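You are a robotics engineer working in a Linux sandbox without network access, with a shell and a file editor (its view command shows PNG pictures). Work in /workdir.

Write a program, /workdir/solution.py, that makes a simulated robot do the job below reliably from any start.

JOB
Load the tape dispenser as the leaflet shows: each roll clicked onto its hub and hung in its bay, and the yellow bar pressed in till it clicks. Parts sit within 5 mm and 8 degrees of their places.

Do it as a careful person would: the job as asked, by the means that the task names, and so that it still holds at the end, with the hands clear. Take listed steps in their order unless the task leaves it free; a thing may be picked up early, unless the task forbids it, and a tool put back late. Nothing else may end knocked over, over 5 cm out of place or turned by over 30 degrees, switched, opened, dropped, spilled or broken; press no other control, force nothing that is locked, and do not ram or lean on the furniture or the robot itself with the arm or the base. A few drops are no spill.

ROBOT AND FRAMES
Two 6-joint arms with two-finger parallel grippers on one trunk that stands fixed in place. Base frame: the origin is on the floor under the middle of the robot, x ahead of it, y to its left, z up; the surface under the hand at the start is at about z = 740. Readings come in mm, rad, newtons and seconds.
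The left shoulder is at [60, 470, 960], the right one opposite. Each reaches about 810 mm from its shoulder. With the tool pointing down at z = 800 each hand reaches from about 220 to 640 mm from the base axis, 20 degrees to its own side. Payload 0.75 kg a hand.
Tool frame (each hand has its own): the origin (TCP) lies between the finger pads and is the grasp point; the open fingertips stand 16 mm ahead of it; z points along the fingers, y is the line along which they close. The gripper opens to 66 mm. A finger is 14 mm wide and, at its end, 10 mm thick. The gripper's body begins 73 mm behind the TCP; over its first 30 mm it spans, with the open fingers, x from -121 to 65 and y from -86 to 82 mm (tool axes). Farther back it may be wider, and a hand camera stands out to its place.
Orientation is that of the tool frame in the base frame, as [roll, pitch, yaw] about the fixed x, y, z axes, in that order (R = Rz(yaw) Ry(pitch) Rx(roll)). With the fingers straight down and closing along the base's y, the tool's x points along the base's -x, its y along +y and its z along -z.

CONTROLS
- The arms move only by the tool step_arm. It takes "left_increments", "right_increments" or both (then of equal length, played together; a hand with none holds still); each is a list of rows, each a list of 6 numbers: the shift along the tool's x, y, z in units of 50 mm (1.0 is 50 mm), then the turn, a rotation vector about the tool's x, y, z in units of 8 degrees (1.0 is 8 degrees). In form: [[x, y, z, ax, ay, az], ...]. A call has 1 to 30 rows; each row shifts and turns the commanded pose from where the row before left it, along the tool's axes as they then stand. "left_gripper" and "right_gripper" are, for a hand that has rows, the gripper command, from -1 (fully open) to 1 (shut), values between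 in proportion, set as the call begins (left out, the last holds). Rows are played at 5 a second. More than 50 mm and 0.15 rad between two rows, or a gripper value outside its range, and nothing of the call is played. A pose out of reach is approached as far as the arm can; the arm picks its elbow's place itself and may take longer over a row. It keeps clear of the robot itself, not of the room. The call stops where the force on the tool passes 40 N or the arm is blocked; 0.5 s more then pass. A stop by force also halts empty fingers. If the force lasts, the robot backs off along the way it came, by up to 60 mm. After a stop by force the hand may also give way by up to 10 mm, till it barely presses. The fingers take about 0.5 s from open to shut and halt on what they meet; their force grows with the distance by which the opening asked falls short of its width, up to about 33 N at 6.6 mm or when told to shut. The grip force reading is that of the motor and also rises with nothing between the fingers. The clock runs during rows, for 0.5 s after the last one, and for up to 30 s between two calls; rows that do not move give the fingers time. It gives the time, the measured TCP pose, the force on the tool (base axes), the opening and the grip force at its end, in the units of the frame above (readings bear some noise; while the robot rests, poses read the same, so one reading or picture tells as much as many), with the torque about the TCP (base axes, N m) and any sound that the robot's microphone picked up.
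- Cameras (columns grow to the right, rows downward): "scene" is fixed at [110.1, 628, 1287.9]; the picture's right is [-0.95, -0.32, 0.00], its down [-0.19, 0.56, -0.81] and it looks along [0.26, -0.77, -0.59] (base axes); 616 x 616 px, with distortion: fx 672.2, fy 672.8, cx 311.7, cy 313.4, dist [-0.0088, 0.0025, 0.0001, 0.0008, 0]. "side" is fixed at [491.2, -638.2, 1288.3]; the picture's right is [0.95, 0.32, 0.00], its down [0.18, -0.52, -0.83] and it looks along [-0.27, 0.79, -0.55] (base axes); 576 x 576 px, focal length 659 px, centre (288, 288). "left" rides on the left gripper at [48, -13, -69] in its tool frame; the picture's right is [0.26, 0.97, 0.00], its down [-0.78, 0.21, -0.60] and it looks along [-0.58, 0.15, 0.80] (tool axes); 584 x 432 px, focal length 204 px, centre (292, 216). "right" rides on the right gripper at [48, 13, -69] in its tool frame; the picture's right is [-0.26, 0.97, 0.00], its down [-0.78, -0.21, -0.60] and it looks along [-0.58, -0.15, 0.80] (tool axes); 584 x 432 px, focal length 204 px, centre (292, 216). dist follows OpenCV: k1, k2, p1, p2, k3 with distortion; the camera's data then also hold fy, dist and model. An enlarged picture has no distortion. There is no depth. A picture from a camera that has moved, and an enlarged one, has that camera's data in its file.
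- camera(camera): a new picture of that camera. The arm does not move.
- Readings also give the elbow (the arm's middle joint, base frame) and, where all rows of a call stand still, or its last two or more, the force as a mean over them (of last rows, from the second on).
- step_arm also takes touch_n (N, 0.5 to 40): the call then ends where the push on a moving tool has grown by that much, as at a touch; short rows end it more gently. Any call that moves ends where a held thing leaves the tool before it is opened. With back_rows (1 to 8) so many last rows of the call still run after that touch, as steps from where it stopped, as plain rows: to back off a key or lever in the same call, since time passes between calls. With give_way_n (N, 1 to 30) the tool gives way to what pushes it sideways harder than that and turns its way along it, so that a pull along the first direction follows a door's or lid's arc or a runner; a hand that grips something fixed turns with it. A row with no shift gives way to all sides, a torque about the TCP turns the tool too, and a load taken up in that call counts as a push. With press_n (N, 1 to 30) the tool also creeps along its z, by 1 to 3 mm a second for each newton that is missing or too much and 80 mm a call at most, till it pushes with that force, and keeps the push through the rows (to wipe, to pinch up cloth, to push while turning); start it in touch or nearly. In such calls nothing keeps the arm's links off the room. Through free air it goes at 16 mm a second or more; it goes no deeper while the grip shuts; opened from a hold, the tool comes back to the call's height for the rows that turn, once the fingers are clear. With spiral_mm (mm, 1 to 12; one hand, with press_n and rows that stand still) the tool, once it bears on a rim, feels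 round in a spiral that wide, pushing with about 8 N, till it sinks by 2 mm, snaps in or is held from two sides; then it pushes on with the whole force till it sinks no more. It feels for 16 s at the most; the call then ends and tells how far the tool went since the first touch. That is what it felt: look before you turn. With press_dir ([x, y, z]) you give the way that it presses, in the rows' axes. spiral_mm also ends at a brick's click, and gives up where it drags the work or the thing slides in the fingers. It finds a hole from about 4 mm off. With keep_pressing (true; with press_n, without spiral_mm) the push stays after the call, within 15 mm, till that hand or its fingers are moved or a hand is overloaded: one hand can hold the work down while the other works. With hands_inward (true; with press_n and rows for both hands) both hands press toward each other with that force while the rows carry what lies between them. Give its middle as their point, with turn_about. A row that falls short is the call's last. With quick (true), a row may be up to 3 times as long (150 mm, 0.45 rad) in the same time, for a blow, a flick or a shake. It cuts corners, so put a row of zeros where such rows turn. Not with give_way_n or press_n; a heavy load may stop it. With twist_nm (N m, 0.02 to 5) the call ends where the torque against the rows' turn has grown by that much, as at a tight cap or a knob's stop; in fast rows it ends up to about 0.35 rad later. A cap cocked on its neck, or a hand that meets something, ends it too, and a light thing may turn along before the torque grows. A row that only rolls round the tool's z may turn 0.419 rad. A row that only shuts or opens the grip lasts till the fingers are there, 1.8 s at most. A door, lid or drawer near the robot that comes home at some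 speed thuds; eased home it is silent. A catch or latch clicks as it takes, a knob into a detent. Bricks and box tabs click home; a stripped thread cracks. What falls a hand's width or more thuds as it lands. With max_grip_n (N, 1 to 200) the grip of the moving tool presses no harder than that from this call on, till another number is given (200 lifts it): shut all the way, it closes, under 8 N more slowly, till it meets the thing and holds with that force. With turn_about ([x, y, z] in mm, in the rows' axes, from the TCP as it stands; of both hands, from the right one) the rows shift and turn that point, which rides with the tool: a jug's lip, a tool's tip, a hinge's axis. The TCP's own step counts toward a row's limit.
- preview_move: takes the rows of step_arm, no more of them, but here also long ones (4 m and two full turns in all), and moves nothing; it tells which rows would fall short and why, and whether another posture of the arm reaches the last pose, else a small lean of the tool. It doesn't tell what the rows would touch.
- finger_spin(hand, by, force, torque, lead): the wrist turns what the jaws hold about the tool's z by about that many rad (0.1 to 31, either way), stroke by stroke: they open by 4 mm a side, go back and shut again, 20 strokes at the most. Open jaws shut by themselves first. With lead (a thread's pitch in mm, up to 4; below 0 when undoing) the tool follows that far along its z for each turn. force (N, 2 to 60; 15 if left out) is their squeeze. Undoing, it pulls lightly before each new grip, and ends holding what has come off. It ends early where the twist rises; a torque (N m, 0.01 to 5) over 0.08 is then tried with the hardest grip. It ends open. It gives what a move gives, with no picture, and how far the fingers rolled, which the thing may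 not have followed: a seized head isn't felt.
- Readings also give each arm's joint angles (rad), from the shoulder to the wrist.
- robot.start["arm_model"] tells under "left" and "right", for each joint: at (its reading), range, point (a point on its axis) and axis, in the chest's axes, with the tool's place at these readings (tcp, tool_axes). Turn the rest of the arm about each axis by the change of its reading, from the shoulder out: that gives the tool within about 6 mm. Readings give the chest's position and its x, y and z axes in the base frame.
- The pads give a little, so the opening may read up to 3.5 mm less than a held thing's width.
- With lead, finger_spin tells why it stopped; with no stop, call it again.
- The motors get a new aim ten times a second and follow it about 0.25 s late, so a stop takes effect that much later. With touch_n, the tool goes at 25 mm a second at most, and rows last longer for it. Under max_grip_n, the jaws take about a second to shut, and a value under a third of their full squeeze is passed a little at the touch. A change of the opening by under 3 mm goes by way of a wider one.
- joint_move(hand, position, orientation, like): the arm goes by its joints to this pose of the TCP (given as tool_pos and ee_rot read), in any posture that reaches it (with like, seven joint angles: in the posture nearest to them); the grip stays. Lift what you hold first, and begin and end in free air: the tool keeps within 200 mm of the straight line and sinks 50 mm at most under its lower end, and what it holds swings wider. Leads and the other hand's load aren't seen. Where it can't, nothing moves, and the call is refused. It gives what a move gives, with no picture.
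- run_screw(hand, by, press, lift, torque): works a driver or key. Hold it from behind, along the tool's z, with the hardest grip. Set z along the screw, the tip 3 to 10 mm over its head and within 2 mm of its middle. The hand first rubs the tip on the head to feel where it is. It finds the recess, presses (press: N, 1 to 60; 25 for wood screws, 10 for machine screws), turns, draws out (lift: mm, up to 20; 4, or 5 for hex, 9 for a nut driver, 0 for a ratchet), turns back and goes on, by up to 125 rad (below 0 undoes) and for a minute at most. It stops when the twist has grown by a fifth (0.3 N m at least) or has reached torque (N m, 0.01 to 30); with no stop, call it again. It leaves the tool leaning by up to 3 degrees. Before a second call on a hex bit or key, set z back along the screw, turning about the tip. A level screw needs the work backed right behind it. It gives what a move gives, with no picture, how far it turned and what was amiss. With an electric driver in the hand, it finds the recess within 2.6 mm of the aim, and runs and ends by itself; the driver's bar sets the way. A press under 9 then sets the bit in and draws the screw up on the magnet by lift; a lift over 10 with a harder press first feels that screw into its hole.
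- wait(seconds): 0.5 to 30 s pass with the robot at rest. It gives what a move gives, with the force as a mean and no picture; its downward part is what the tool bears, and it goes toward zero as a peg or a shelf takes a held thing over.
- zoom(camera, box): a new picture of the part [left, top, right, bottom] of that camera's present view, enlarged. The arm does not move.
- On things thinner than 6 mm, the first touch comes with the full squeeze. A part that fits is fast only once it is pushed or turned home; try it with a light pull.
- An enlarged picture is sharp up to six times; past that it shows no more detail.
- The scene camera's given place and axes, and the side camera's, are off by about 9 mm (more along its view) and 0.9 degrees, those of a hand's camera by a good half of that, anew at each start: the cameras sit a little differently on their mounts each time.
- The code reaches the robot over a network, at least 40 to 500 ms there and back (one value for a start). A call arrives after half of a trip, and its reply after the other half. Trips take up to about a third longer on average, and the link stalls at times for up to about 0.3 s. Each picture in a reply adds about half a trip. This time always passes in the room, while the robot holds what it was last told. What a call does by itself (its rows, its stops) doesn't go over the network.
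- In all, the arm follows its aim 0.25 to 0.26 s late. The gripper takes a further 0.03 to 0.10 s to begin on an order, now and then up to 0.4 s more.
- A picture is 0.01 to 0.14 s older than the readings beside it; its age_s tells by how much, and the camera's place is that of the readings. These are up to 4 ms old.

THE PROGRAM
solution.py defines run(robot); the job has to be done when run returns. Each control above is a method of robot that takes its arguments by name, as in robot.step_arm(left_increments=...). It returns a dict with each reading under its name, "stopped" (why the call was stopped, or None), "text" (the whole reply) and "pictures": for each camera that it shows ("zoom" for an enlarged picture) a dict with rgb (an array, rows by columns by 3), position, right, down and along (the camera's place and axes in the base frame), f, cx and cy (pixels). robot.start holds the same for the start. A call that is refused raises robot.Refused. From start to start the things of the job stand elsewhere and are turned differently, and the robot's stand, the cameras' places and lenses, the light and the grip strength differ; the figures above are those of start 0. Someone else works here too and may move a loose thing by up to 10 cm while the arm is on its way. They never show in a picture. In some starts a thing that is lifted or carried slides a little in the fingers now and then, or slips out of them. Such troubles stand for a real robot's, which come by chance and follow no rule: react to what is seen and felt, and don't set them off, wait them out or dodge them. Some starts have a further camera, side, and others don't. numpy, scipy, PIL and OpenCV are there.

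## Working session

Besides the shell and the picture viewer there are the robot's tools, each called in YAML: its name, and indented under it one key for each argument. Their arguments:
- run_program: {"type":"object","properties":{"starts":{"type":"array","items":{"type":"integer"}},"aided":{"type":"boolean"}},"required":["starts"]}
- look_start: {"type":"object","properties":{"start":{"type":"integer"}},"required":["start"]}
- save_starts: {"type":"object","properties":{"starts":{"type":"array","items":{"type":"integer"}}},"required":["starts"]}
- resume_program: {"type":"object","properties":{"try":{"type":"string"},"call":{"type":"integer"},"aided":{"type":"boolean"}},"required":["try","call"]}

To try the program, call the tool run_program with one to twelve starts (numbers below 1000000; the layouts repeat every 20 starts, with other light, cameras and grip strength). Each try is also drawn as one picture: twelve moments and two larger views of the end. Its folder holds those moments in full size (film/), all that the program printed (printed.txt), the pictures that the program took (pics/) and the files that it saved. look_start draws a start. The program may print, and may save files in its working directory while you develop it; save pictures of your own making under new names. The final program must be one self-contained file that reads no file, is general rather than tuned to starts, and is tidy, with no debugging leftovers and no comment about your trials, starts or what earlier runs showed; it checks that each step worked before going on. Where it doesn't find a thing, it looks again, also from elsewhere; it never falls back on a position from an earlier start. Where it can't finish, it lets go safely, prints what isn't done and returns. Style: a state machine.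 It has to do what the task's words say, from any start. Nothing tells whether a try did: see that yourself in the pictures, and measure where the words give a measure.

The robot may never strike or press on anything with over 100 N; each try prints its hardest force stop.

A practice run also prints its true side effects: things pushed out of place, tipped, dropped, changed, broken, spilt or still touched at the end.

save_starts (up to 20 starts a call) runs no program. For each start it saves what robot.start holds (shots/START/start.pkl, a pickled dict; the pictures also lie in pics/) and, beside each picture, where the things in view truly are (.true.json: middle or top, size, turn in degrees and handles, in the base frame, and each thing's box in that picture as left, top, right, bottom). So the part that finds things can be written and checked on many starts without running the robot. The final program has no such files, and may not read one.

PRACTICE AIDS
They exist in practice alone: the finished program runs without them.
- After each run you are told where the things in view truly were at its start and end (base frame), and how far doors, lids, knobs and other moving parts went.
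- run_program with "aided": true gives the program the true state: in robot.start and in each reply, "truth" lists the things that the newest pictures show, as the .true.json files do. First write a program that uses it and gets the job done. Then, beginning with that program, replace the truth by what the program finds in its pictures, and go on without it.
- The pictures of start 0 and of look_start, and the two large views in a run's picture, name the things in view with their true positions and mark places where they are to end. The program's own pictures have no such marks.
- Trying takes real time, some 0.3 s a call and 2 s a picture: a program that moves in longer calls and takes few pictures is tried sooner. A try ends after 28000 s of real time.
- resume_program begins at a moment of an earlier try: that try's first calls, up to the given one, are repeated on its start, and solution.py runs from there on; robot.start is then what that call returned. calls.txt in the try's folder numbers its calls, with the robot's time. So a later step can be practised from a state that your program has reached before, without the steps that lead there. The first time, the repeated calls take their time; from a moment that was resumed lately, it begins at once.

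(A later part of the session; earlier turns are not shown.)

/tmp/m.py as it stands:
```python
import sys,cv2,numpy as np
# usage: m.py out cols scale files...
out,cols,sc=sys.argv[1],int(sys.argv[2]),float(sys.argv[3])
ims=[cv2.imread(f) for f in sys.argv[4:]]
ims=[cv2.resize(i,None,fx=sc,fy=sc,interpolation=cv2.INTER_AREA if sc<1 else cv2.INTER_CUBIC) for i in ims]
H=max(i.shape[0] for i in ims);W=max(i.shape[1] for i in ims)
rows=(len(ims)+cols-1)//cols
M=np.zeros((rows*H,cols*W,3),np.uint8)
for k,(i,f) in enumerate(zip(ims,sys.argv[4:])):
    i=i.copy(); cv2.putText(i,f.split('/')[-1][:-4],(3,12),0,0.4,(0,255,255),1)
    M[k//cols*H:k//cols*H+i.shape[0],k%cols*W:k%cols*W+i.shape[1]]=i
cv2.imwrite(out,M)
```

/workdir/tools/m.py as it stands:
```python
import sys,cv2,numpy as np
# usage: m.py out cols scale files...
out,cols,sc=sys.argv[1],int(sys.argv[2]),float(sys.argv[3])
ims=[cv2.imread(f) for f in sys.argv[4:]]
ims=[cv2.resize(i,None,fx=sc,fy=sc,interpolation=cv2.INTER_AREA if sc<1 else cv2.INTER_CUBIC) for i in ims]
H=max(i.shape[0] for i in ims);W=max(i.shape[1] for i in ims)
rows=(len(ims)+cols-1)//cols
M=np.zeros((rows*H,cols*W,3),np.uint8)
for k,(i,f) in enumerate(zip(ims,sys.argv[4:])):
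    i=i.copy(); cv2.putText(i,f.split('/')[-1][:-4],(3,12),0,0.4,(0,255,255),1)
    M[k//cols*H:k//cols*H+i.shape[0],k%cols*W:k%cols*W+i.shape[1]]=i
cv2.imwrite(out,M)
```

run_program:
  starts: [0]

```text
start 0: the program ran to its end; ended at 32 s after 27 calls; force stops 0; side effects: none; picture: runs/003_start0/film.png
truly, at the start (base frame, mm): tape dispenser middle [373.0, 8.0, 785.0], turned -85.0 degrees; narrow hub middle [465.0, 150.0, 793.0], turned -90.0 degrees; wide hub middle [465.0, -130.0, 799.0], turned -90.0 degrees; double-sided tape roll middle [328.0, 180.0, 752.0], turned -80.0 degrees; kraft tape roll middle [331.0, -156.0, 758.0], turned -79.0 degrees; tape rest bar middle [500.0, 13.0, 753.0], turned -89.0 degrees; kraft snack box right lid corner flap middle [386.0, -322.0, 743.0], turned to -0.0 degrees (shut 90.0, open 0.0); kraft snack box lid lip middle [295.0, -322.0, 744.0], turned to 12.0 degrees (shut 90.0, open 0.0); leaflet middle [621.0, 10.0, 873.0], turned -90.0 degrees; kraft snack box right lid tongue middle [387.0, -358.0, 744.0], turned to -0.0 degrees (shut 36.0, open 0.0); strawberry drink middle [312.0, 279.0, 782.0], turned -20.0 degrees; mango drink middle [382.0, 279.0, 782.0], turned -20.0 degrees; kraft snack box right lid skirt middle [385.0, -395.0, 743.0], turned to 12.0 degrees (shut 90.0, open 0.0); kraft snack box left lid corner flap middle [204.0, -322.0, 743.0], turned to -0.0 degrees (shut 90.0, open 0.0); kraft snack box lid middle [295.0, -395.0, 740.0], turned to -0.0 degrees (shut 90.0, open 0.0); kraft snack box left lid tongue middle [203.0, -358.0, 744.0], turned to -0.0 degrees (shut 36.0, open 0.0)
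truly, at the end (base frame, mm): tape dispenser middle [373.0, 8.0, 785.0], turned -85.0 degrees; narrow hub middle [465.0, 150.0, 793.0], turned -90.0 degrees; wide hub middle [465.0, -130.0, 799.0], turned -90.0 degrees; double-sided tape roll middle [328.0, 180.0, 752.0], turned -80.0 degrees; kraft tape roll middle [331.0, -156.0, 758.0], turned -79.0 degrees; tape rest bar middle [500.0, 13.0, 753.0], turned -89.0 degrees; mango drink middle [382.0, 279.0, 782.0], turned -20.0 degrees; strawberry drink middle [312.0, 279.0, 782.0], turned -20.0 degrees; leaflet middle [621.0, 10.0, 873.0], turned -90.0 degrees; strawberry drink middle [382.0, 347.0, 782.0], turned -55.0 degrees; mango drink middle [312.0, 347.0, 782.0], turned -90.0 degrees; kraft snack box right lid corner flap middle [386.0, -322.0, 743.0], turned to -0.0 degrees (shut 90.0, open 0.0); kraft snack box lid lip middle [295.0, -322.0, 744.0], turned to 12.0 degrees (shut 90.0, open 0.0); kraft snack box right lid tongue middle [387.0, -358.0, 744.0], turned to -0.0 degrees (shut 36.0, open 0.0); mango drink middle [452.0, 347.0, 782.0], turned 15.0 degrees; kraft snack box right lid skirt middle [385.0, -395.0, 743.0], turned to 12.0 degrees (shut 90.0, open 0.0)
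truly, parts that move: kraft snack box right lid corner flap turns from 90 (shut) to 0 (open) degrees: -0 at the start, -0 to -0 on the way, -0 at the end; kraft snack box lid lip turns from 90 (shut) to 0 (open) degrees: 12 at the start, 12 to 12 on the way, 12 at the end; kraft snack box right lid tongue turns from 36 (shut) to 0 (open) degrees: -0 at the start, -0 to -0 on the way, -0 at the end; kraft snack box right lid skirt turns from 90 (shut) to 0 (open) degrees: 12 at the start, 12 to 12 on the way, 12 at the end; kraft snack box left lid corner flap turns from 90 (shut) to 0 (open) degrees: -0 at the start, -0 to -0 on the way, -0 at the end; kraft snack box lid turns from 90 (shut) to 0 (open) degrees: -0 at the start, -0 to -0 on the way, -0 at the end; kraft snack box left lid tongue turns from 36 (shut) to 0 (open) degrees: -0 at the start, -0 to -0 on the way, -0 at the end
left 3 t 1.5 err [-1.  -4.2 -3.9] [ 0.4  0.3 -0.1] [5.9, -7.5, -0.3] None []
left 1 t 2.6 err [ 0.4  1.7 -0.4] [-0.1  0.1 -0.1] [6.3, -7.3, 1.0] None []
left 1 t 3.8 err [ 0.2  2.3 -0.6] [0.  0.1 0.2] [2.0, -3.6, -1.0] None []
time: 3.8
left_tool_pos: [350.2, 102.3, 949.4]
left_ee_rot: [-3.142, -0.002, -3.138]
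left_force: [2.0, -3.6, -1.0]
left_moment: [0.02, 0.04, -0.04]
left_opening: 65.8
left_gripper_force: 0.0
left_joint angles: [0.902, 0.414, 0.0, 1.365, 0.003, 1.365, 0.902]
left_elbow: [168.8, 334.0, 1210.9]
right_tool_pos: [338.6, -245.0, 1053.4]
right_ee_rot: [-3.129, -0.017, -3.138]
right_force: [-0.5, -0.1, -0.7]
right_moment: [0.02, -0.08, -0.02]
right_opening: 65.9
right_gripper_force: 0.1
right_joint angles: [0.679, 0.009, 0.0, 1.583, 0.002, 1.571, 0.675]
right_elbow: [104.2, -430.0, 1257.5]
left joints allow a turn about the tool's z of: [3.84, -2.094]
chest position: [-0.1, 0.0, 960.1]
chest axes: [[1.0, 0.0, 0.0], [0.0, 1.0, 0.0], [0.0, 0.0, 1.0]]
[350.5, 102.4, 949.5] [-3.142, -0.002, -3.136]
[350.5, 102.4, 949.6] [-3.142, 0.0, -3.136]
0.5 [350.7, 102.1, 949.8] [-3.14, 0.0, -3.136] [5.0, -5.3, 0.1]
0.5 [350.7, 102.1, 949.8] [-3.138, 0.002, -3.136] [5.6, -6.9, 0.6]
1 [350.7, 102.1, 949.9] [-3.138, 0.002, -3.135] [5.8, -6.4, 0.2]
1 [350.6, 102.1, 949.8] [-3.138, 0.002, -3.133] [6.7, -6.6, -0.1]
2 [348.0, 102.7, 949.8] [-3.138, 0.002, -3.133] [6.3, -6.5, 0.2]
2 [346.0, 102.8, 949.7] [-3.138, 0.002, -3.133] [6.2, -7.2, 0.9]
-1 [345.7, 102.8, 949.7] [-3.138, 0.002, -3.133] [3.1, -3.2, -1.0]
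-1 [345.7, 102.7, 949.8] [-3.138, 0.002, -3.133] [2.1, -2.4, -1.0]
-1 [345.6, 102.9, 950.0] [-3.14, 0.002, -3.133] [0.4, -0.9, -2.2]
-2 [345.1, 103.4, 950.1] [-3.141, 0.0, -3.135] [-3.6, 3.4, -3.3]
-2 [346.0, 102.7, 952.0] [-3.138, 0.002, -3.137] [-3.7, 4.6, -2.1]
dict_keys(['stopped', 'text', 'taken', 'pictures'])
1.95 times; it has an f, cx and cy of its own (432, 584, 3)
left 1 t 21.1 err [0.6 0.3 4.2] [-0.4 -0.3 -0.2] [-6.1, 6.7, -1.6] None []
2.88 times; it has an f, cx and cy of its own (432, 584, 3)
left 13 t 25.3 err [ 5.   2.8 -0.3] [ 0.5 -0.   0.2] [-5.0, 8.1, -1.1] None []
left 13 t 30.1 err [ 2.3 -3.  -1.2] [-0.4 -0.3  0.8] [1.6, -1.8, -0.2] None []
left hand would fall short: row 1 (row 1: the arm is stretched; short by 269.0 mm and 0.0 rad; no clear posture reaches the last pose from here)
```

```bash
cd /workdir; ls runs/003_start0/pics/*.png; python3 tools/m.py /tmp/z.png 3 1 $(ls runs/003_start0/pics/*.png | tail -7)
```

```text
runs/003_start0/pics/000_left.png
runs/003_start0/pics/000_right.png
runs/003_start0/pics/000_scene.png
runs/003_start0/pics/000_side.png
runs/003_start0/pics/020_left.png
runs/003_start0/pics/021_zoom.png
runs/003_start0/pics/023_zoom.png
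runs/003_start0/pics/026_zoom.png
runs/003_start0/pics/027_zoom.png
runs/003_start0/pics/029_zoom.png
runs/003_start0/pics/031_zoom.png
```

View /tmp/z.png

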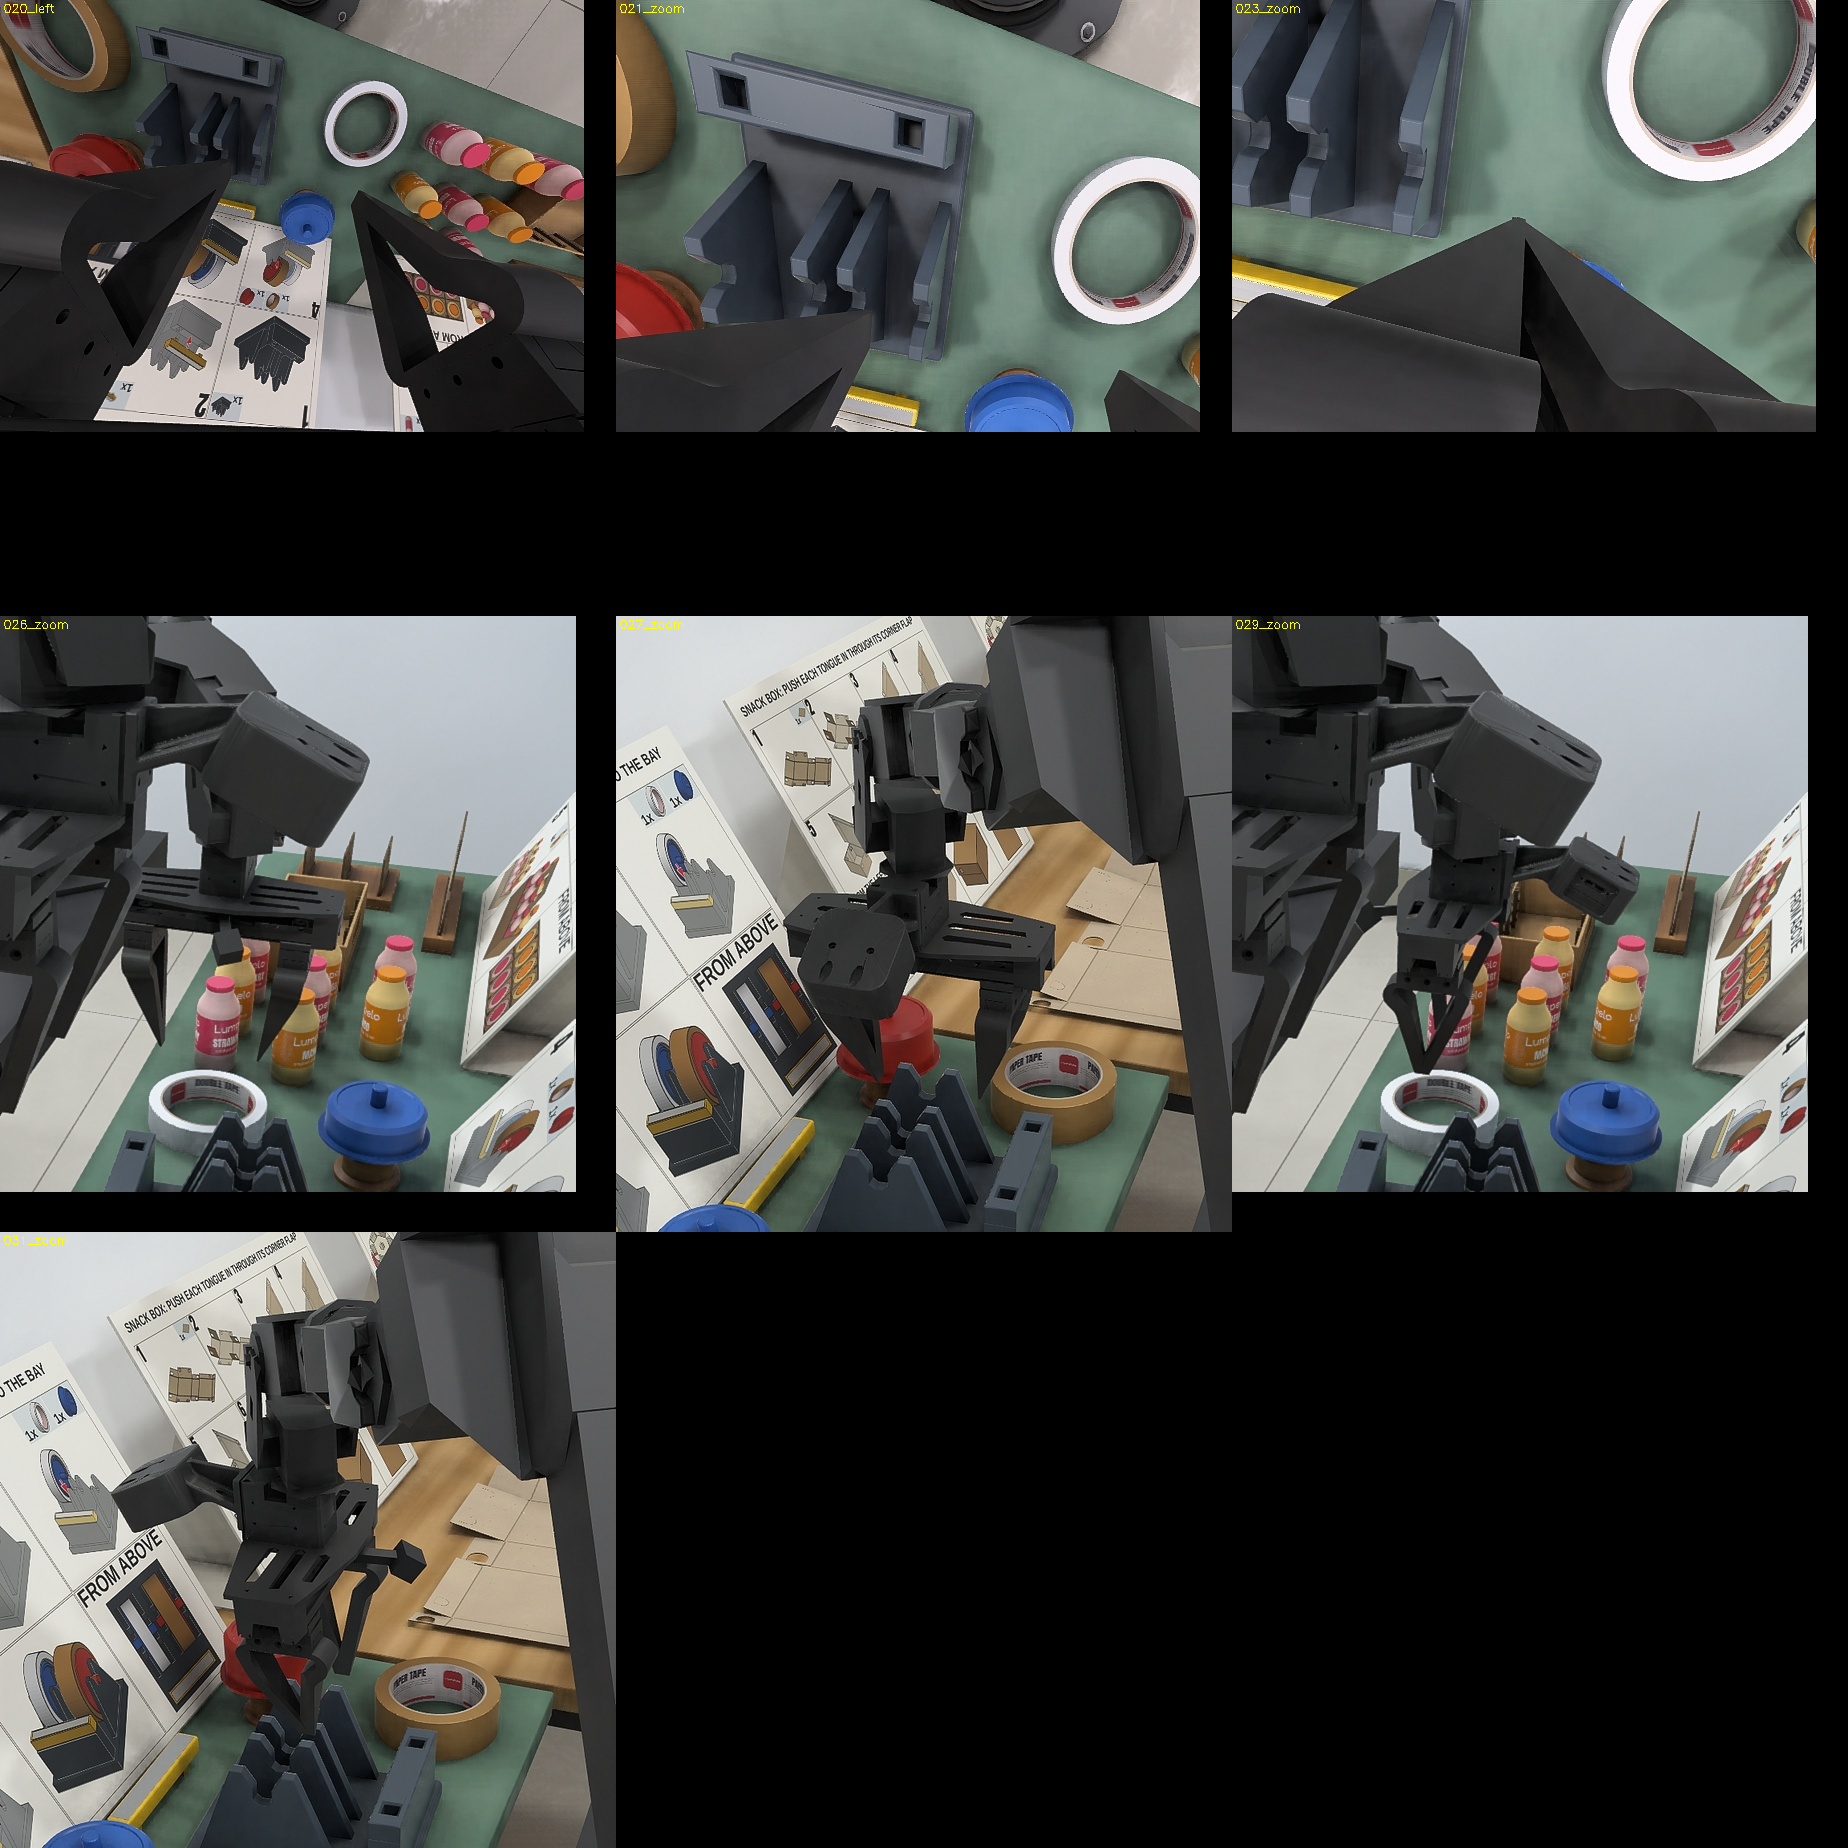

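```bash
cd /workdir
cat > solution.py <<'E'
import numpy as np, cv2, pickle
def proj(p,X):
    d=np.array(X,float)-p['position']
    z=d@p['along']
    return p['cx']+p['f']*(d@p['right'])/z, p['cy']+p['f']*(d@p['down'])/z, z
def run(robot):
    s=robot.start
    T={t['name']:t for t in s['truth']}
    robot.step_arm(left_increments=[[0.3,0.8,-0.3,0,0,0]]*6,right_increments=[[0.3,-0.8,-0.3,0,0,0]]*6)
    out=[]
    for cam in ['scene','side']:
        p=s['pictures'][cam]
        h,w=p['rgb'].shape[:2]
        for n,r in [('tape dispenser',110),('narrow hub',62),('wide hub',62),('tape rest bar',68),('kraft tape roll',68),('double-sided tape roll',68)]:
            u,v,z=proj(p,T[n]['centre']); k=r*p['f']/z
            try:
                q=robot.zoom(camera=cam,box=[int(max(0,u-k)),int(max(0,v-k)),int(min(w,u+k)),int(min(h,v+k))])
                out.append((cam,n,T[n],q['pictures']['zoom']))
            except Exception as e: print(e)
    pickle.dump(out,open('zooms.pkl','wb'))
E
```

```text
(no output)
```

run_program:
  starts: [0,18]
  aided: true

```text
start 0: the program ran to its end; ended at 9 s after 13 calls; force stops 0; side effects: none; picture: runs/004_start0/film.png
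truly, at the start (base frame, mm): tape dispenser middle [373.0, 8.0, 785.0], turned -85.0 degrees; narrow hub middle [465.0, 150.0, 793.0], turned -90.0 degrees; wide hub middle [465.0, -130.0, 799.0], turned -90.0 degrees; double-sided tape roll middle [328.0, 180.0, 752.0], turned -80.0 degrees; kraft tape roll middle [331.0, -156.0, 758.0], turned -79.0 degrees; tape rest bar middle [500.0, 13.0, 753.0], turned -89.0 degrees; kraft snack box right lid corner flap middle [386.0, -322.0, 743.0], turned to -0.0 degrees (shut 90.0, open 0.0); kraft snack box lid lip middle [295.0, -322.0, 744.0], turned to 12.0 degrees (shut 90.0, open 0.0); leaflet middle [621.0, 10.0, 873.0], turned -90.0 degrees; kraft snack box right lid tongue middle [387.0, -358.0, 744.0], turned to -0.0 degrees (shut 36.0, open 0.0); strawberry drink middle [312.0, 279.0, 782.0], turned -20.0 degrees; mango drink middle [382.0, 279.0, 782.0], turned -20.0 degrees; kraft snack box right lid skirt middle [385.0, -395.0, 743.0], turned to 12.0 degrees (shut 90.0, open 0.0); kraft snack box left lid corner flap middle [204.0, -322.0, 743.0], turned to -0.0 degrees (shut 90.0, open 0.0); kraft snack box lid middle [295.0, -395.0, 740.0], turned to -0.0 degrees (shut 90.0, open 0.0); kraft snack box left lid tongue middle [203.0, -358.0, 744.0], turned to -0.0 degrees (shut 36.0, open 0.0)
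truly, at the end (base frame, mm): tape dispenser middle [373.0, 8.0, 785.0], turned -85.0 degrees; narrow hub middle [465.0, 150.0, 793.0], turned -90.0 degrees; wide hub middle [465.0, -130.0, 799.0], turned -90.0 degrees; double-sided tape roll middle [328.0, 180.0, 752.0], turned -80.0 degrees; kraft tape roll middle [331.0, -156.0, 758.0], turned -79.0 degrees; tape rest bar middle [500.0, 13.0, 753.0], turned -89.0 degrees; strawberry drink middle [312.0, 279.0, 782.0], turned -20.0 degrees; mango drink middle [312.0, 347.0, 782.0], turned -90.0 degrees; mango drink middle [382.0, 279.0, 782.0], turned -20.0 degrees; strawberry drink middle [382.0, 347.0, 782.0], turned -55.0 degrees; strawberry drink middle [312.0, 415.0, 782.0], turned -90.0 degrees; mango drink middle [382.0, 415.0, 782.0], turned -55.0 degrees; mango drink middle [452.0, 347.0, 782.0], turned 15.0 degrees; kraft snack box left back tongue middle [180.0, -536.0, 750.0], turned to -0.0 degrees (shut 65.0, open 0.0); kraft snack box left back corner flap middle [211.0, -490.0, 740.0], turned to 0.0 degrees (shut 90.0, open 0.0); kraft snack box back wall middle [295.0, -486.0, 740.0], turned to -0.0 degrees (shut 90.0, open 0.0)
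truly, parts that move: kraft snack box right lid corner flap turns from 90 (shut) to 0 (open) degrees: -0 at the start, -0 to -0 on the way, -0 at the end; kraft snack box lid lip turns from 90 (shut) to 0 (open) degrees: 12 at the start, 12 to 12 on the way, 12 at the end; kraft snack box right lid tongue turns from 36 (shut) to 0 (open) degrees: -0 at the start, -0 to -0 on the way, -0 at the end; kraft snack box right lid skirt turns from 90 (shut) to 0 (open) degrees: 12 at the start, 12 to 12 on the way, 12 at the end; kraft snack box left lid corner flap turns from 90 (shut) to 0 (open) degrees: -0 at the start, -0 to -0 on the way, -0 at the end; kraft snack box lid turns from 90 (shut) to 0 (open) degrees: -0 at the start, -0 to -0 on the way, -0 at the end; kraft snack box left lid tongue turns from 36 (shut) to 0 (open) degrees: -0 at the start, -0 to -0 on the way, -0 at the end; kraft snack box left back tongue turns from 65 (shut) to 0 (open) degrees: -0 at the start, -0 to -0 on the way, -0 at the end

start 18: the program ran to its end; ended at 4 s after 13 calls; force stops 0; side effects: none; picture: runs/004_start18/film.png
truly, at the start (base frame, mm): tape dispenser middle [404.0, 62.0, 785.0], turned 86.0 degrees; narrow hub middle [515.0, 200.0, 793.0], turned -90.0 degrees; wide hub middle [515.0, -80.0, 799.0], turned -90.0 degrees; double-sided tape roll middle [405.0, 215.0, 752.0], turned -92.0 degrees; kraft tape roll middle [371.0, -94.0, 758.0], turned 104.0 degrees; tape rest bar middle [541.0, 84.0, 753.0], turned -89.0 degrees; kraft snack box lid lip middle [345.0, -272.0, 744.0], turned to 12.0 degrees (shut 90.0, open 0.0); kraft snack box right lid corner flap middle [436.0, -272.0, 743.0], turned to -0.0 degrees (shut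 90.0, open 0.0); kraft snack box right lid tongue middle [437.0, -308.0, 744.0], turned to -0.0 degrees (shut 36.0, open 0.0); kraft snack box left lid corner flap middle [254.0, -272.0, 743.0], turned to -0.0 degrees (shut 90.0, open 0.0); kraft snack box lid middle [345.0, -345.0, 740.0], turned to -0.0 degrees (shut 90.0, open 0.0); kraft snack box left lid tongue middle [253.0, -308.0, 744.0], turned to -0.0 degrees (shut 36.0, open 0.0); kraft snack box right lid skirt middle [434.0, -346.0, 743.0], turned to 12.0 degrees (shut 90.0, open 0.0); strawberry drink middle [362.0, 329.0, 782.0], turned -20.0 degrees; kraft snack box left lid skirt middle [256.0, -346.0, 743.0], turned to 12.0 degrees (shut 90.0, open 0.0); mango drink middle [432.0, 329.0, 782.0], turned -20.0 degrees
truly, at the end (base frame, mm): tape dispenser middle [404.0, 62.0, 785.0], turned 86.0 degrees; narrow hub middle [515.0, 200.0, 793.0], turned -90.0 degrees; wide hub middle [515.0, -80.0, 799.0], turned -90.0 degrees; double-sided tape roll middle [405.0, 215.0, 752.0], turned -92.0 degrees; kraft tape roll middle [371.0, -94.0, 758.0], turned 104.0 degrees; tape rest bar middle [541.0, 84.0, 753.0], turned -89.0 degrees; kraft snack box left back corner flap middle [261.0, -440.0, 740.0], turned to 0.0 degrees (shut 90.0, open 0.0); kraft snack box left back tongue middle [229.0, -486.0, 750.0], turned to -0.0 degrees (shut 65.0, open 0.0); kraft snack box left lid skirt middle [256.0, -346.0, 743.0], turned to 12.0 degrees (shut 90.0, open 0.0); kraft snack box back wall middle [345.0, -436.0, 740.0], turned to -0.0 degrees (shut 90.0, open 0.0); kraft snack box lid middle [345.0, -345.0, 740.0], turned to -0.0 degrees (shut 90.0, open 0.0); kraft snack box left lid tongue middle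 [253.0, -308.0, 744.0], turned to -0.0 degrees (shut 36.0, open 0.0); kraft snack box left wall middle [246.0, -525.0, 747.0], turned to 12.0 degrees (shut 90.0, open 0.0); kraft snack box middle [345.0, -525.0, 740.0], turned 0.0 degrees; mango drink middle [362.0, 397.0, 782.0], turned -90.0 degrees; kraft snack box left lid corner flap middle [254.0, -272.0, 743.0], turned to -0.0 degrees (shut 90.0, open 0.0)
truly, parts that move: kraft snack box lid lip turns from 90 (shut) to 0 (open) degrees: 12 at the start, 12 to 12 on the way, 12 at the end; kraft snack box right lid corner flap turns from 90 (shut) to 0 (open) degrees: -0 at the start, -0 to -0 on the way, -0 at the end; kraft snack box right lid tongue turns from 36 (shut) to 0 (open) degrees: -0 at the start, -0 to -0 on the way, -0 at the end; kraft snack box left lid corner flap turns from 90 (shut) to 0 (open) degrees: -0 at the start, -0 to -0 on the way, -0 at the end; kraft snack box lid turns from 90 (shut) to 0 (open) degrees: -0 at the start, -0 to -0 on the way, -0 at the end; kraft snack box left lid tongue turns from 36 (shut) to 0 (open) degrees: -0 at the start, -0 to -0 on the way, -0 at the end; kraft snack box right lid skirt turns from 90 (shut) to 0 (open) degrees: 12 at the start, 12 to 12 on the way, 12 at the end; kraft snack box left lid skirt turns from 90 (shut) to 0 (open) degrees: 12 at the start, 12 to 12 on the way, 12 at the end
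```

```bash
cd /workdir; ls runs/004_start0 runs/004_start0/pics | tr '\n' ' '; P=runs/004_start0/pics; Q=runs/004_start18/pics; python3 tools/m.py /tmp/z.png 3 1 $(ls $P/*zoom.png | sed -n '1p;7p;9p') $(ls $Q/*zoom.png | sed -n '1p;4p;3p')
```

```text
runs/004_start0: calls.txt film film.png pics printed.txt solution.py zooms.pkl  runs/004_start0/pics: 000_left.json 000_left.png 000_right.json 000_right.png 000_scene.json 000_scene.png 000_side.json 000_side.png 002_zoom.json 002_zoom.png 003_zoom.json 003_zoom.png 004_zoom.json 004_zoom.png 005_zoom.json 005_zoom.png 006_zoom.json 006_zoom.png 007_zoom.json 007_zoom.png 009_zoom.json 009_zoom.png 010_zoom.json 010_zoom.png 011_zoom.json 011_zoom.png 012_zoom.json 012_zoom.png 013_zoom.json 013_zoom.png 014_zoom.json 014_zoom.png 
```

View /tmp/z.png

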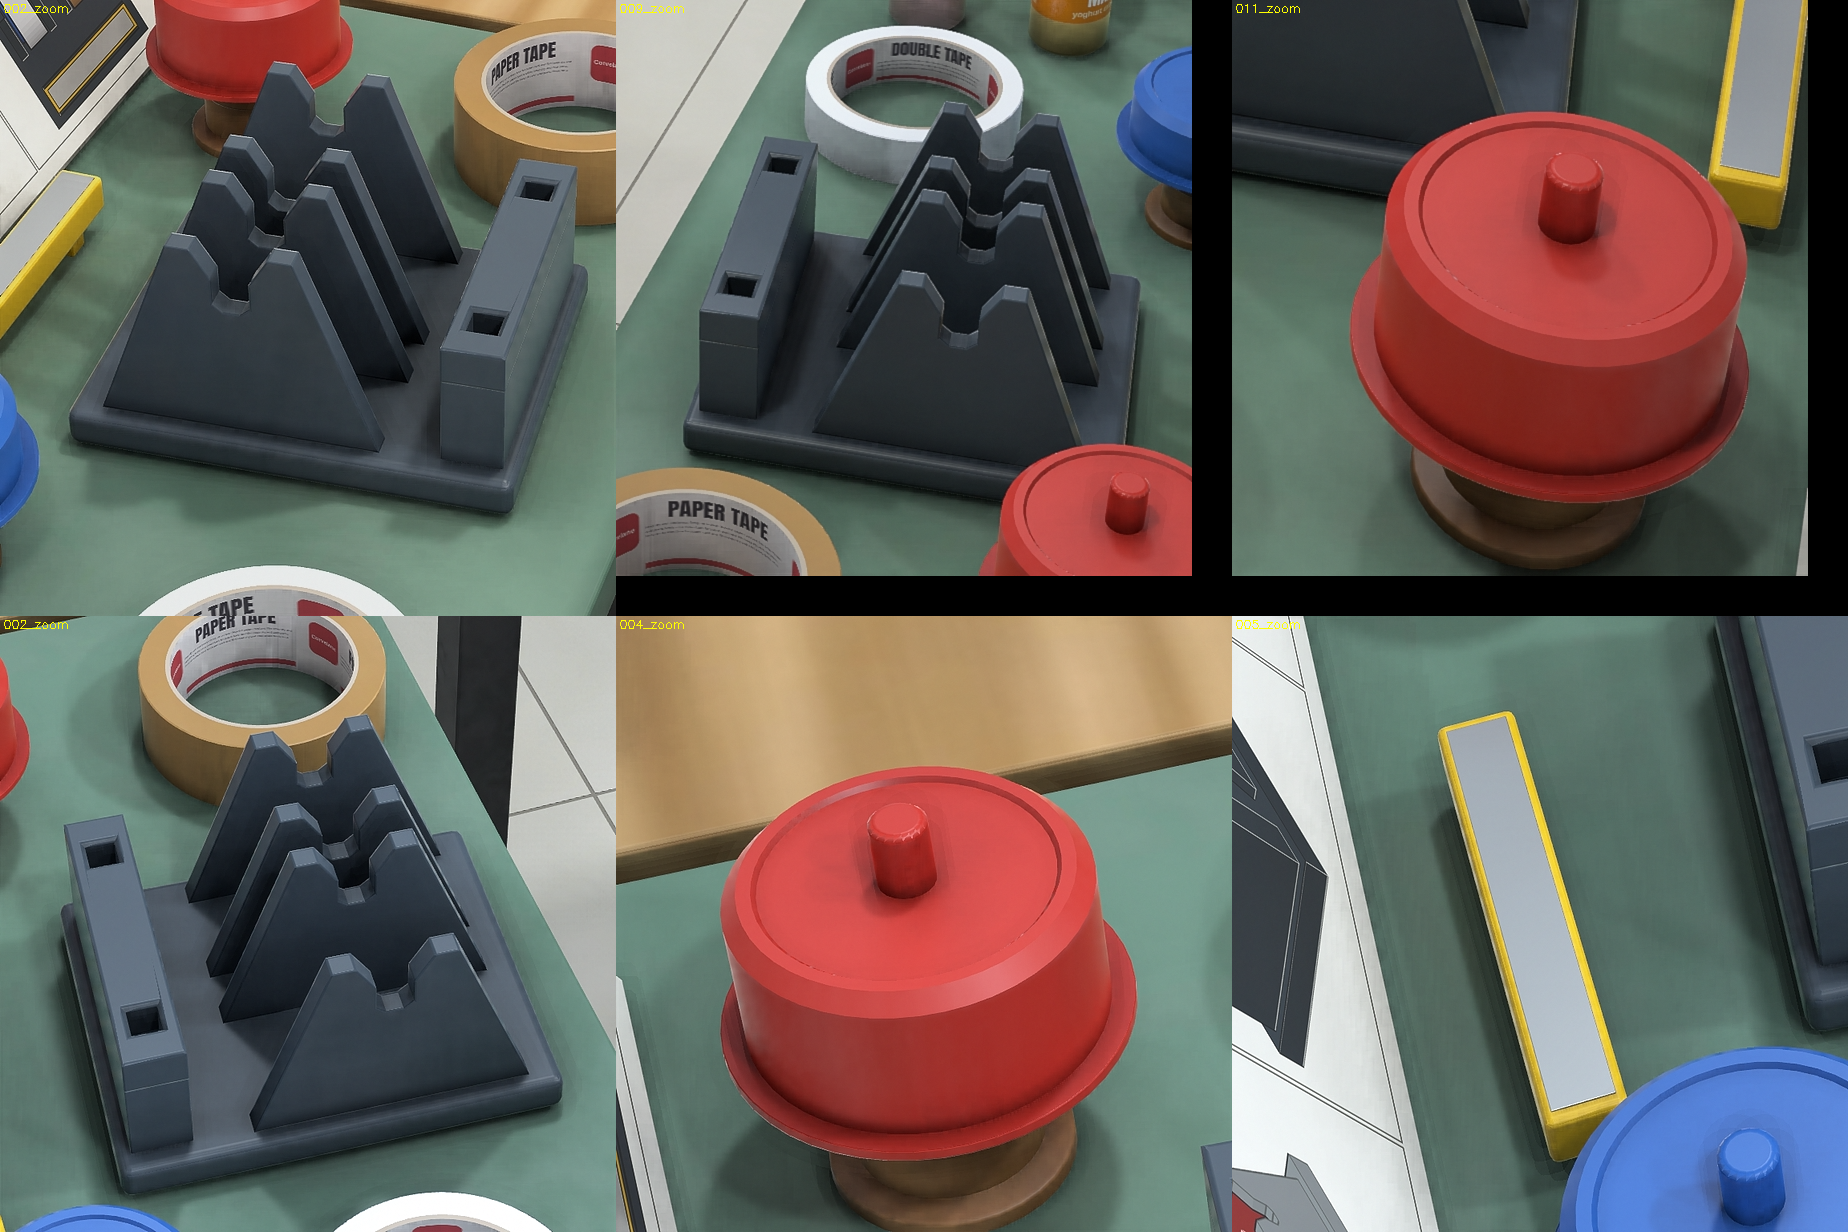

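```bash
cd /workdir; mkdir -p dev; cat > dev/ef.py <<'E'
"""offline edge fitting used to measure the parts"""
import numpy as np, cv2
from scipy.spatial.transform import Rotation as Rot
def TR(R=None,p=(0,0,0)):
    T=np.eye(4); T[:3,3]=p
    if R is not None: T[:3,:3]=R
    return T
def rz(a): return Rot.from_euler('z',a,degrees=True).as_matrix()
def exp6(d): return TR(Rot.from_rotvec(d[3:]).as_matrix(),d[:3])
def app(T,P): return P@T[:3,:3].T+T[:3,3]
def camT(p):
    R=np.array([p['right'],p['down'],p['along']],float).T
    u,_,v=np.linalg.svd(R); return TR(u@v,p['position'])
class Mesh:
    def __init__(s): s.V=[]; s.F=[]; s.M=[]
    def add(s,V,F):
        n=len(s.V); s.V+=[tuple(v) for v in V]; s.F+=[[i+n for i in f] for f in F]; return s
    def loft(s,rings,caps=True):
        m=len(rings[0]); F=[]
        for r in range(len(rings)-1):
            F+=[[r*m+i,r*m+(i+1)%m,(r+1)*m+(i+1)%m,(r+1)*m+i] for i in range(m)]
        if caps: F+=[list(range(m))[::-1],[(len(rings)-1)*m+i for i in range(m)]]
        return s.add([v for r in rings for v in r],F)
    def lathe(s,prof,n=60,caps=True):
        a=np.arange(n)*2*np.pi/n
        return s.loft([[(r*np.cos(t),r*np.sin(t),z) for t in a] for r,z in prof],caps)
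    def mark(s,pts,normal,closed=True):
        n=len(s.V); s.V+=[tuple(v) for v in pts]; m=len(pts)
        s.M+=[(n+i,n+(i+1)%m,normal) for i in range(m if closed else m-1)]; return s
    def done(s,crease=25):
        s.V=V=np.array(s.V,float); N=[]; ed={}; tri=[]
        for k,f in enumerate(s.F):
            n=np.cross(V[f],V[f[1:]+f[:1]]).sum(0); N.append(n/(np.linalg.norm(n)+1e-12))
            for a,b in zip(f,f[1:]+f[:1]): ed.setdefault((min(a,b),max(a,b)),[]).append(k)
            tri+=[(f[0],f[i],f[i+1],k) for i in range(1,len(f)-1)]
        N=np.array(N); s.tri=np.array(tri)[:,:3]; s.tn=N[np.array(tri)[:,3]]
        s.E=np.array(list(ed)+[m[:2] for m in s.M])
        s.na=np.array([N[f[0]] for f in ed.values()]+[m[2] for m in s.M],float)
        s.nb=np.array([N[f[-1]] for f in ed.values()]+[m[2] for m in s.M],float)
        s.sharp=((s.na*s.nb).sum(1)<np.cos(np.radians(crease)))|np.array([len(f)==1 for f in ed.values()]+[True]*len(s.M))
        return s
def hidden(P,mesh,T,eps=0.7):
    V=app(T,mesh.V); a,b,c=(V[mesh.tri[:,i]] for i in range(3)); n=mesh.tn@T[:3,:3].T
    h=(n*a).sum(1); k=h<0; a,b,c,n,h=a[k],b[k],c[k],n[k],h[k]
    s=[P@np.cross(u,v).T for u,v in((a,b),(b,c),(c,a))]
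    w=((s[0]<0)&(s[1]<0)&(s[2]<0)).astype(int)-((s[0]>0)&(s[1]>0)&(s[2]>0))
    return (w*(P@n.T-h<-eps)).sum(1)>0
def project(p,P): return P[:,:2]/P[:,2:]*p['f']+[p['cx']-0.5,p['cy']-0.5]
def samples(p,mesh,T,step=5,occ=()):
    V=app(T,mesh.V); A,B=V[mesh.E[:,0]],V[mesh.E[:,1]]
    d=A/np.linalg.norm(A,axis=1)[:,None]
    fa=((mesh.na@T[:3,:3].T)*d).sum(1)<0; fb=((mesh.nb@T[:3,:3].T)*d).sum(1)<0
    e=np.nonzero(((fa!=fb)|(fa&fb&mesh.sharp))&(A[:,2]>5)&(B[:,2]>5))[0]
    L=np.minimum(np.linalg.norm(project(p,A[e])-project(p,B[e]),axis=1),2000)/step
    c=np.cumsum(L); u=np.arange(0.5,c[-1]); i=np.searchsorted(c,u); t=1-(c[i]-u)/L[i]; e=e[i]
    P=A[e]+(B-A)[e]*t[:,None]; uv=project(p,P); h,w=p['rgb'].shape[:2]
    ok=(uv>3).all(1)&(uv[:,0]<w-4)&(uv[:,1]<h-4); e,t,P,uv=e[ok],t[ok],P[ok],uv[ok]
    ok=~hidden(P,mesh,T)
    for m,To in occ: ok&=~hidden(P,m,To)
    e,t,P,uv=e[ok],t[ok],P[ok],uv[ok]
    tg=project(p,P+1e-3*(B-A)[e])-uv; tg/=np.linalg.norm(tg,axis=1)[:,None]
    return e,t,uv,np.c_[-tg[:,1],tg[:,0]]
def profiles(p,uv,n,L):
    if 'flt' not in p: p['flt']=cv2.GaussianBlur(p['rgb'].astype(np.float32),(0,0),0.7)
    d=np.arange(-L-1,L+1.1,0.5); tg=np.c_[n[:,1],-n[:,0]]; I=0
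    for k in(-2,-1,0,1,2):
        q=(uv+k*tg)[:,None]+d[None,:,None]*n[:,None]
        I=I+cv2.remap(p['flt'],q[...,0].astype(np.float32),q[...,1].astype(np.float32),cv2.INTER_LINEAR,borderMode=cv2.BORDER_REPLICATE)/5
    g=np.linalg.norm(I[:,3:-1]-I[:,1:-3],axis=2)/(I[:,2:-2].mean(2)+30)
    return d[2:-2],g
def match(p,uv,n,sig):
    d,g=profiles(p,uv,n,int(3*sig+2))
    pk=np.zeros_like(g,bool); pk[:,1:-1]=(g[:,1:-1]>=g[:,:-2])&(g[:,1:-1]>g[:,2:])
    sub=np.zeros_like(g); sub[:,1:-1]=0.25*(g[:,2:]-g[:,:-2])/np.maximum(2*g[:,1:-1]-g[:,2:]-g[:,:-2],1e-6)
    D=d+np.clip(sub,-.25,.25); w=pk*g**2/(g**2+0.12**2)*np.exp(-0.5*(D/sig)**2)*(0.2+g/(g.max(1,keepdims=True)+1e-9))
    W=w.sum(1); return (w*D).sum(1)/(W+1e-9),W/(W+0.15)
def bundle(build,par,free,views,sigs=(6,4,3,2,2,1.5,1,1,0.8,0.8),ps=2.0,posesig=(10,10,10,.03,.03,.03)):
    """views: list of [pic,T_cam_obj,(extra kwargs)]"""
    par=dict(par)
    for sig in sigs:
        J=[];r=[];nf=len(free); cache={}
        for k,v in enumerate(views):
            p,T=v[:2]; kw=v[2] if len(v)>2 else {}
            key=tuple(sorted(kw.items()))
            if key not in cache: cache[key]=(build(par,**kw).done(),[np.array(build({**par,f:par[f]+0.01},**kw).V,float) for f in free])
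            m,Vs=cache[key]
            e,t,uv,n=samples(p,m,T); d,w=match(p,uv,n,sig)
            pt=lambda V:V[m.E[e,0]]*(1-t[:,None])+V[m.E[e,1]]*t[:,None]
            j=np.zeros((len(e),nf+6*len(views)))
            for i,V in enumerate(Vs): j[:,i]=((project(p,app(T,pt(V)))-uv)*n).sum(1)/0.01
            for i in range(6): j[:,nf+6*k+i]=((project(p,app(T@exp6(np.eye(6)[i]*1e-4),pt(m.V)))-uv)*n).sum(1)/1e-4
            J.append(j*np.sqrt(w)[:,None]/sig); r.append(d*np.sqrt(w)/sig)
        J=np.vstack(J); r=np.concatenate(r)
        H=J.T@J+np.diag(1/np.r_[[ps]*nf,np.tile(posesig,len(views))]**2)
        x=np.linalg.solve(H,J.T@r)
        for i,f in enumerate(free): par[f]+=x[i]
        for k,v in enumerate(views): v[1]=v[1]@exp6(x[nf+6*k:nf+6*k+6])
    sd=np.sqrt(np.diag(np.linalg.inv(H)))[:nf]
    return par,dict(zip(free,sd))
def draw(p,mesh,T,sc=1,occ=()):
    im=cv2.resize(np.ascontiguousarray(p['rgb'][...,::-1]),None,fx=sc,fy=sc,interpolation=cv2.INTER_CUBIC)
    e,t,uv,n=samples(p,mesh,T,4,occ)
    for u in uv: cv2.circle(im,tuple(np.round(((u+.5)*sc-.5)*16).astype(int)),10,(0,255,255),-1,cv2.LINE_AA,4)
    return im
def shift(p,mesh,T,R=50):
    """2D search, returns T turned so that the model lies on the picture"""
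    e,t,uv,n=samples(p,mesh,T,5)
    f=cv2.GaussianBlur(p['rgb'].astype(np.float32),(0,0),2.0); b=f.mean(2,keepdims=True)+30
    gx=cv2.Sobel(f,-1,1,0)/8/b; gy=cv2.Sobel(f,-1,0,1)/8/b
    gx=np.pad(gx,((R,R),(R,R),(0,0)));gy=np.pad(gy,((R,R),(R,R),(0,0)));S=0
    for (u,v),(a,c) in zip(np.round(uv).astype(int),n):
        g=np.linalg.norm(gx[v:v+2*R+1,u:u+2*R+1]*a+gy[v:v+2*R+1,u:u+2*R+1]*c,axis=2); S=S+g/(g+0.04)
    v,u=np.unravel_index(S.argmax(),S.shape); T=T.copy(); T[:2,3]+=np.array([u-R,v-R])*T[2,3]/p['f']; return T
E
cat > dev/fit_disp0.py <<'E'
import sys; sys.path.insert(0,'dev')
from ef import *; import pickle
from scipy.optimize import least_squares
Z0=pickle.load(open('runs/004_start0/zooms.pkl','rb')); Z18=pickle.load(open('runs/004_start18/zooms.pkl','rb'))
vs=[Z0[0],Z0[6],Z18[0]]
P=dict(hb=12,px=58,py0=-76,py1=-56,ph=60,w0=-62,w1=-22,w2=-4,w3=55,t=7,yc=20,a=52,b=20,c=12,h2=72)
# wall k occupies x in [wk, wk+t]
A=[('-px,py1,ph',440,346),('-px,py0,ph',505,353),('px,py0,ph',577,165),('px,py1,ph',519,159),('-px,py1,hb',440,458),('-px,py0,hb',503,467),
('w0,yc+a,hb',104,405),('w0,yc-a,hb',378,450),('w0,yc+b,90',165,240),('w0,yc-b,90',296,256),('w1,yc-a,hb',408,381),('w2,yc-a,hb',425,343),('w3,yc-a,hb',458,263),('w3+t,yc-b,90',390,76),('w3+t,yc+b,90',276,62),('w1+t,yc-b,90',334,186),('w2+t,yc-b,90',352,151),('w0,yc,h2',232,314),('-66,80,1',70,440),('-66,-80,1',513,512)]
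B=[('px,py0,ph',83,312),('px,py1,ph',142,316),('-px,py1,ph',202,142),('-px,py0,ph',149,137),('px,py0,hb',83,412),('px,py1,hb',141,418),('w3+t,yc-a,hb',198,431),('w3+t,yc-b,90',283,278),('w3+t,yc+b,90',411,291),('w2+t,yc-a,hb',220,347),('w2+t,yc+a,hb',482,385),('w1+t,yc+a,hb',487,348),('w0+t,yc+a,hb',494,288),('w0,yc-b,90',327,101),('w0,yc+b,90',443,115),('w3+t,yc,h2',345,346),('66,-80,1',68,447)]
C=[('-px,py0,ph',64,208),('-px,py1,ph',123,199),('px,py1,ph',187,437),('px,py0,ph',124,447),('px,py1,hb',191,523),('px,py0,hb',131,533),('w3+t,yc-a,hb',254,514),('w3+t,yc+a,hb',529,459),('w2+t,yc-a,hb',223,406),('w1+t,yc-a,hb',210,361),('w0+t,yc-a,hb',188,286),('w3+t,yc-b,90',329,350),('w3+t,yc+b,90',458,329),('66,-80,1',122,580),('66,80,1',563,487)]
K=list(P)
T0=[np.linalg.inv(camT(v[3]))@TR(rz(v[2]['yaw']),v[2]['centre'][:2]+[740]) for v in vs]
def res(x):
    q=dict(zip(K,x)); r=[]
    for k,(v,L) in enumerate(zip(vs,(A,B,C))):
        d=x[len(K)+6*k:][:6]
        r+=list((project(v[3],app(T0[k]@exp6(d),np.array([eval(l[0],{},q) for l in L],float)))-np.array([l[1:] for l in L])).ravel())+list(d/[7,7,7,.015,.015,.015])
    return np.array(r)
s=least_squares(res,np.r_[list(P.values()),np.zeros(18)],loss='soft_l1')
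print(dict(zip(K,np.round(s.x,1))),np.abs(s.fun).max(),s.x[len(K):].round(2))
pickle.dump([[v[3],T0[k]@exp6(s.x[len(K)+6*k:][:6])] for k,v in enumerate(vs)],open('/tmp/dv.pkl','wb'))
E
python3 dev/fit_disp0.py | sed 's/np.float64//g'
```

```text
{'hb': (14.8), 'px': (59.3), 'py0': (-75.4), 'py1': (-53.5), 'ph': (62.7), 'w0': (-60.3), 'w1': (-20.6), 'w2': (2.8), 'w3': (54.6), 't': (5.9), 'yc': (18.1), 'a': (50.2), 'b': (22.3), 'c': (51.1), 'h2': (63.5)} 4.344363933567138 [ 1.502e+01 -5.960e+00  8.990e+00  0.000e+00  1.000e-02 -0.000e+00
 -2.560e+00  7.860e+00  2.490e+00  1.000e-02 -2.000e-02 -0.000e+00
 -4.470e+00 -1.790e+00 -1.055e+01 -1.000e-02 -4.000e-02 -1.000e-02]
```

```bash
cd /workdir; cat > dev/fit_disp1.py <<'E'
import sys; sys.path.insert(0,'dev')
from ef import *; import pickle,json
def rect(x0,x1,y0,y1,z): return [(x0,y0,z),(x1,y0,z),(x1,y1,z),(x0,y1,z)]
def rrect(x,y,r,z):
    return [(sx*(x-r)+r*np.cos(a),sy*(y-r)+r*np.sin(a),z) for k,(sx,sy) in enumerate([(1,1),(-1,1),(-1,-1),(1,-1)]) for a in np.radians([0,30,60,90])+k*np.pi/2]
def build(q):
    globals().update(q); m=Mesh()
    r=br
    m.loft([rrect(66-r*(1-np.sin(a)),80-r*(1-np.sin(a)),r*np.sin(a)+.05,z0+r*s*np.cos(a)) for z0,s,A in((r,-1,(0,22.5,45,67.5,90)),(hb-r,1,(90,67.5,45,22.5,0))) for a in np.radians(A)])
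    m.loft([rect(px0,px1,py0,py1,z) for z in(hb,ph)])
    half=[(a_,hb),(b,H),(c,H),(d,h1),(d,h3),(d2,h2)]
    prof=[(yc+y,z) for y,z in half]+[(yc-y,z) for y,z in half[::-1]]
    for w in(w0,w1,w2,w3): m.loft([[(x,y,z) for y,z in prof] for x in(w-t/2,w+t/2)])
    for x in(sx0,sx1): m.mark(rect(x-sw,x+sw,sy-sh,sy+sh,ph),(0,0,1))
    return m
par=dict(hb=14,br=4,px0=-59,px1=59,py0=-75.5,py1=-53.5,ph=62,w0=-57.3,w1=-17.6,w2=5.8,w3=57.6,t=6,yc=18,a_=50,b=22.3,c=13,d=6.5,d2=3,h1=78,h3=68,h2=64,H=90,sx0=-42,sx1=42,sy=-64.5,sw=6,sh=6)
def load(f):
    p=json.load(open(f[:-3]+'json')); p['rgb']=cv2.imread(f)[...,::-1].copy(); return p
if __name__=='__main__':
    vs=pickle.load(open('/tmp/dv.pkl','rb'))
    m=build(par).done()
    Z18=pickle.load(open('runs/004_start18/zooms.pkl','rb'))
    for p,c_,yaw in[(load('runs/002_start5/pics/001_zoom.png'),(481,51),-89),(load('runs/002_start5/pics/005_zoom.png'),(481,51),-89),(Z18[6][3],(404,62),86)]:
        T=np.linalg.inv(camT(p))@TR(rz(yaw),c_+(740,)); vs.append([p,shift(p,m,T,70)])
    par,sd=bundle(build,par,[],vs,sigs=(5,4,3,2,2))
    par,sd=bundle(build,par,[k for k in par if k!='H'],vs,sigs=(3,3,2,2,2,1.5,1.5,1,1,1))
    print({k:(round(v,1)) for k,v in par.items()})
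    m=build(par).done()
    ims=[cv2.resize(draw(v[0],m,v[1],1.5),(924,924)) for v in vs]
    cv2.imwrite('/tmp/z.png',np.vstack([np.hstack([ims[0],ims[2]]),np.hstack([ims[3],ims[4]])]))
    pickle.dump((par,vs),open('dev/disp.pkl','wb'))
E
python3 dev/fit_disp1.py | sed 's/np.float64//g'
```

```text
{'hb': (16.0), 'br': (4.7), 'px0': (-58.3), 'px1': (57.7), 'py0': (-75.0), 'py1': (-53.2), 'ph': (63.0), 'w0': (-56.1), 'w1': (-17.6), 'w2': (4.8), 'w3': (55.4), 't': (8.2), 'yc': (18.0), 'a_': (49.8), 'b': (22.1), 'c': (13.5), 'd': (6.6), 'd2': (3.0), 'h1': (79.1), 'h3': (69.1), 'h2': (65.9), 'H': 90, 'sx0': (-40.4), 'sx1': (40.0), 'sy': (-64.2), 'sw': (5.2), 'sh': (5.3)}
```

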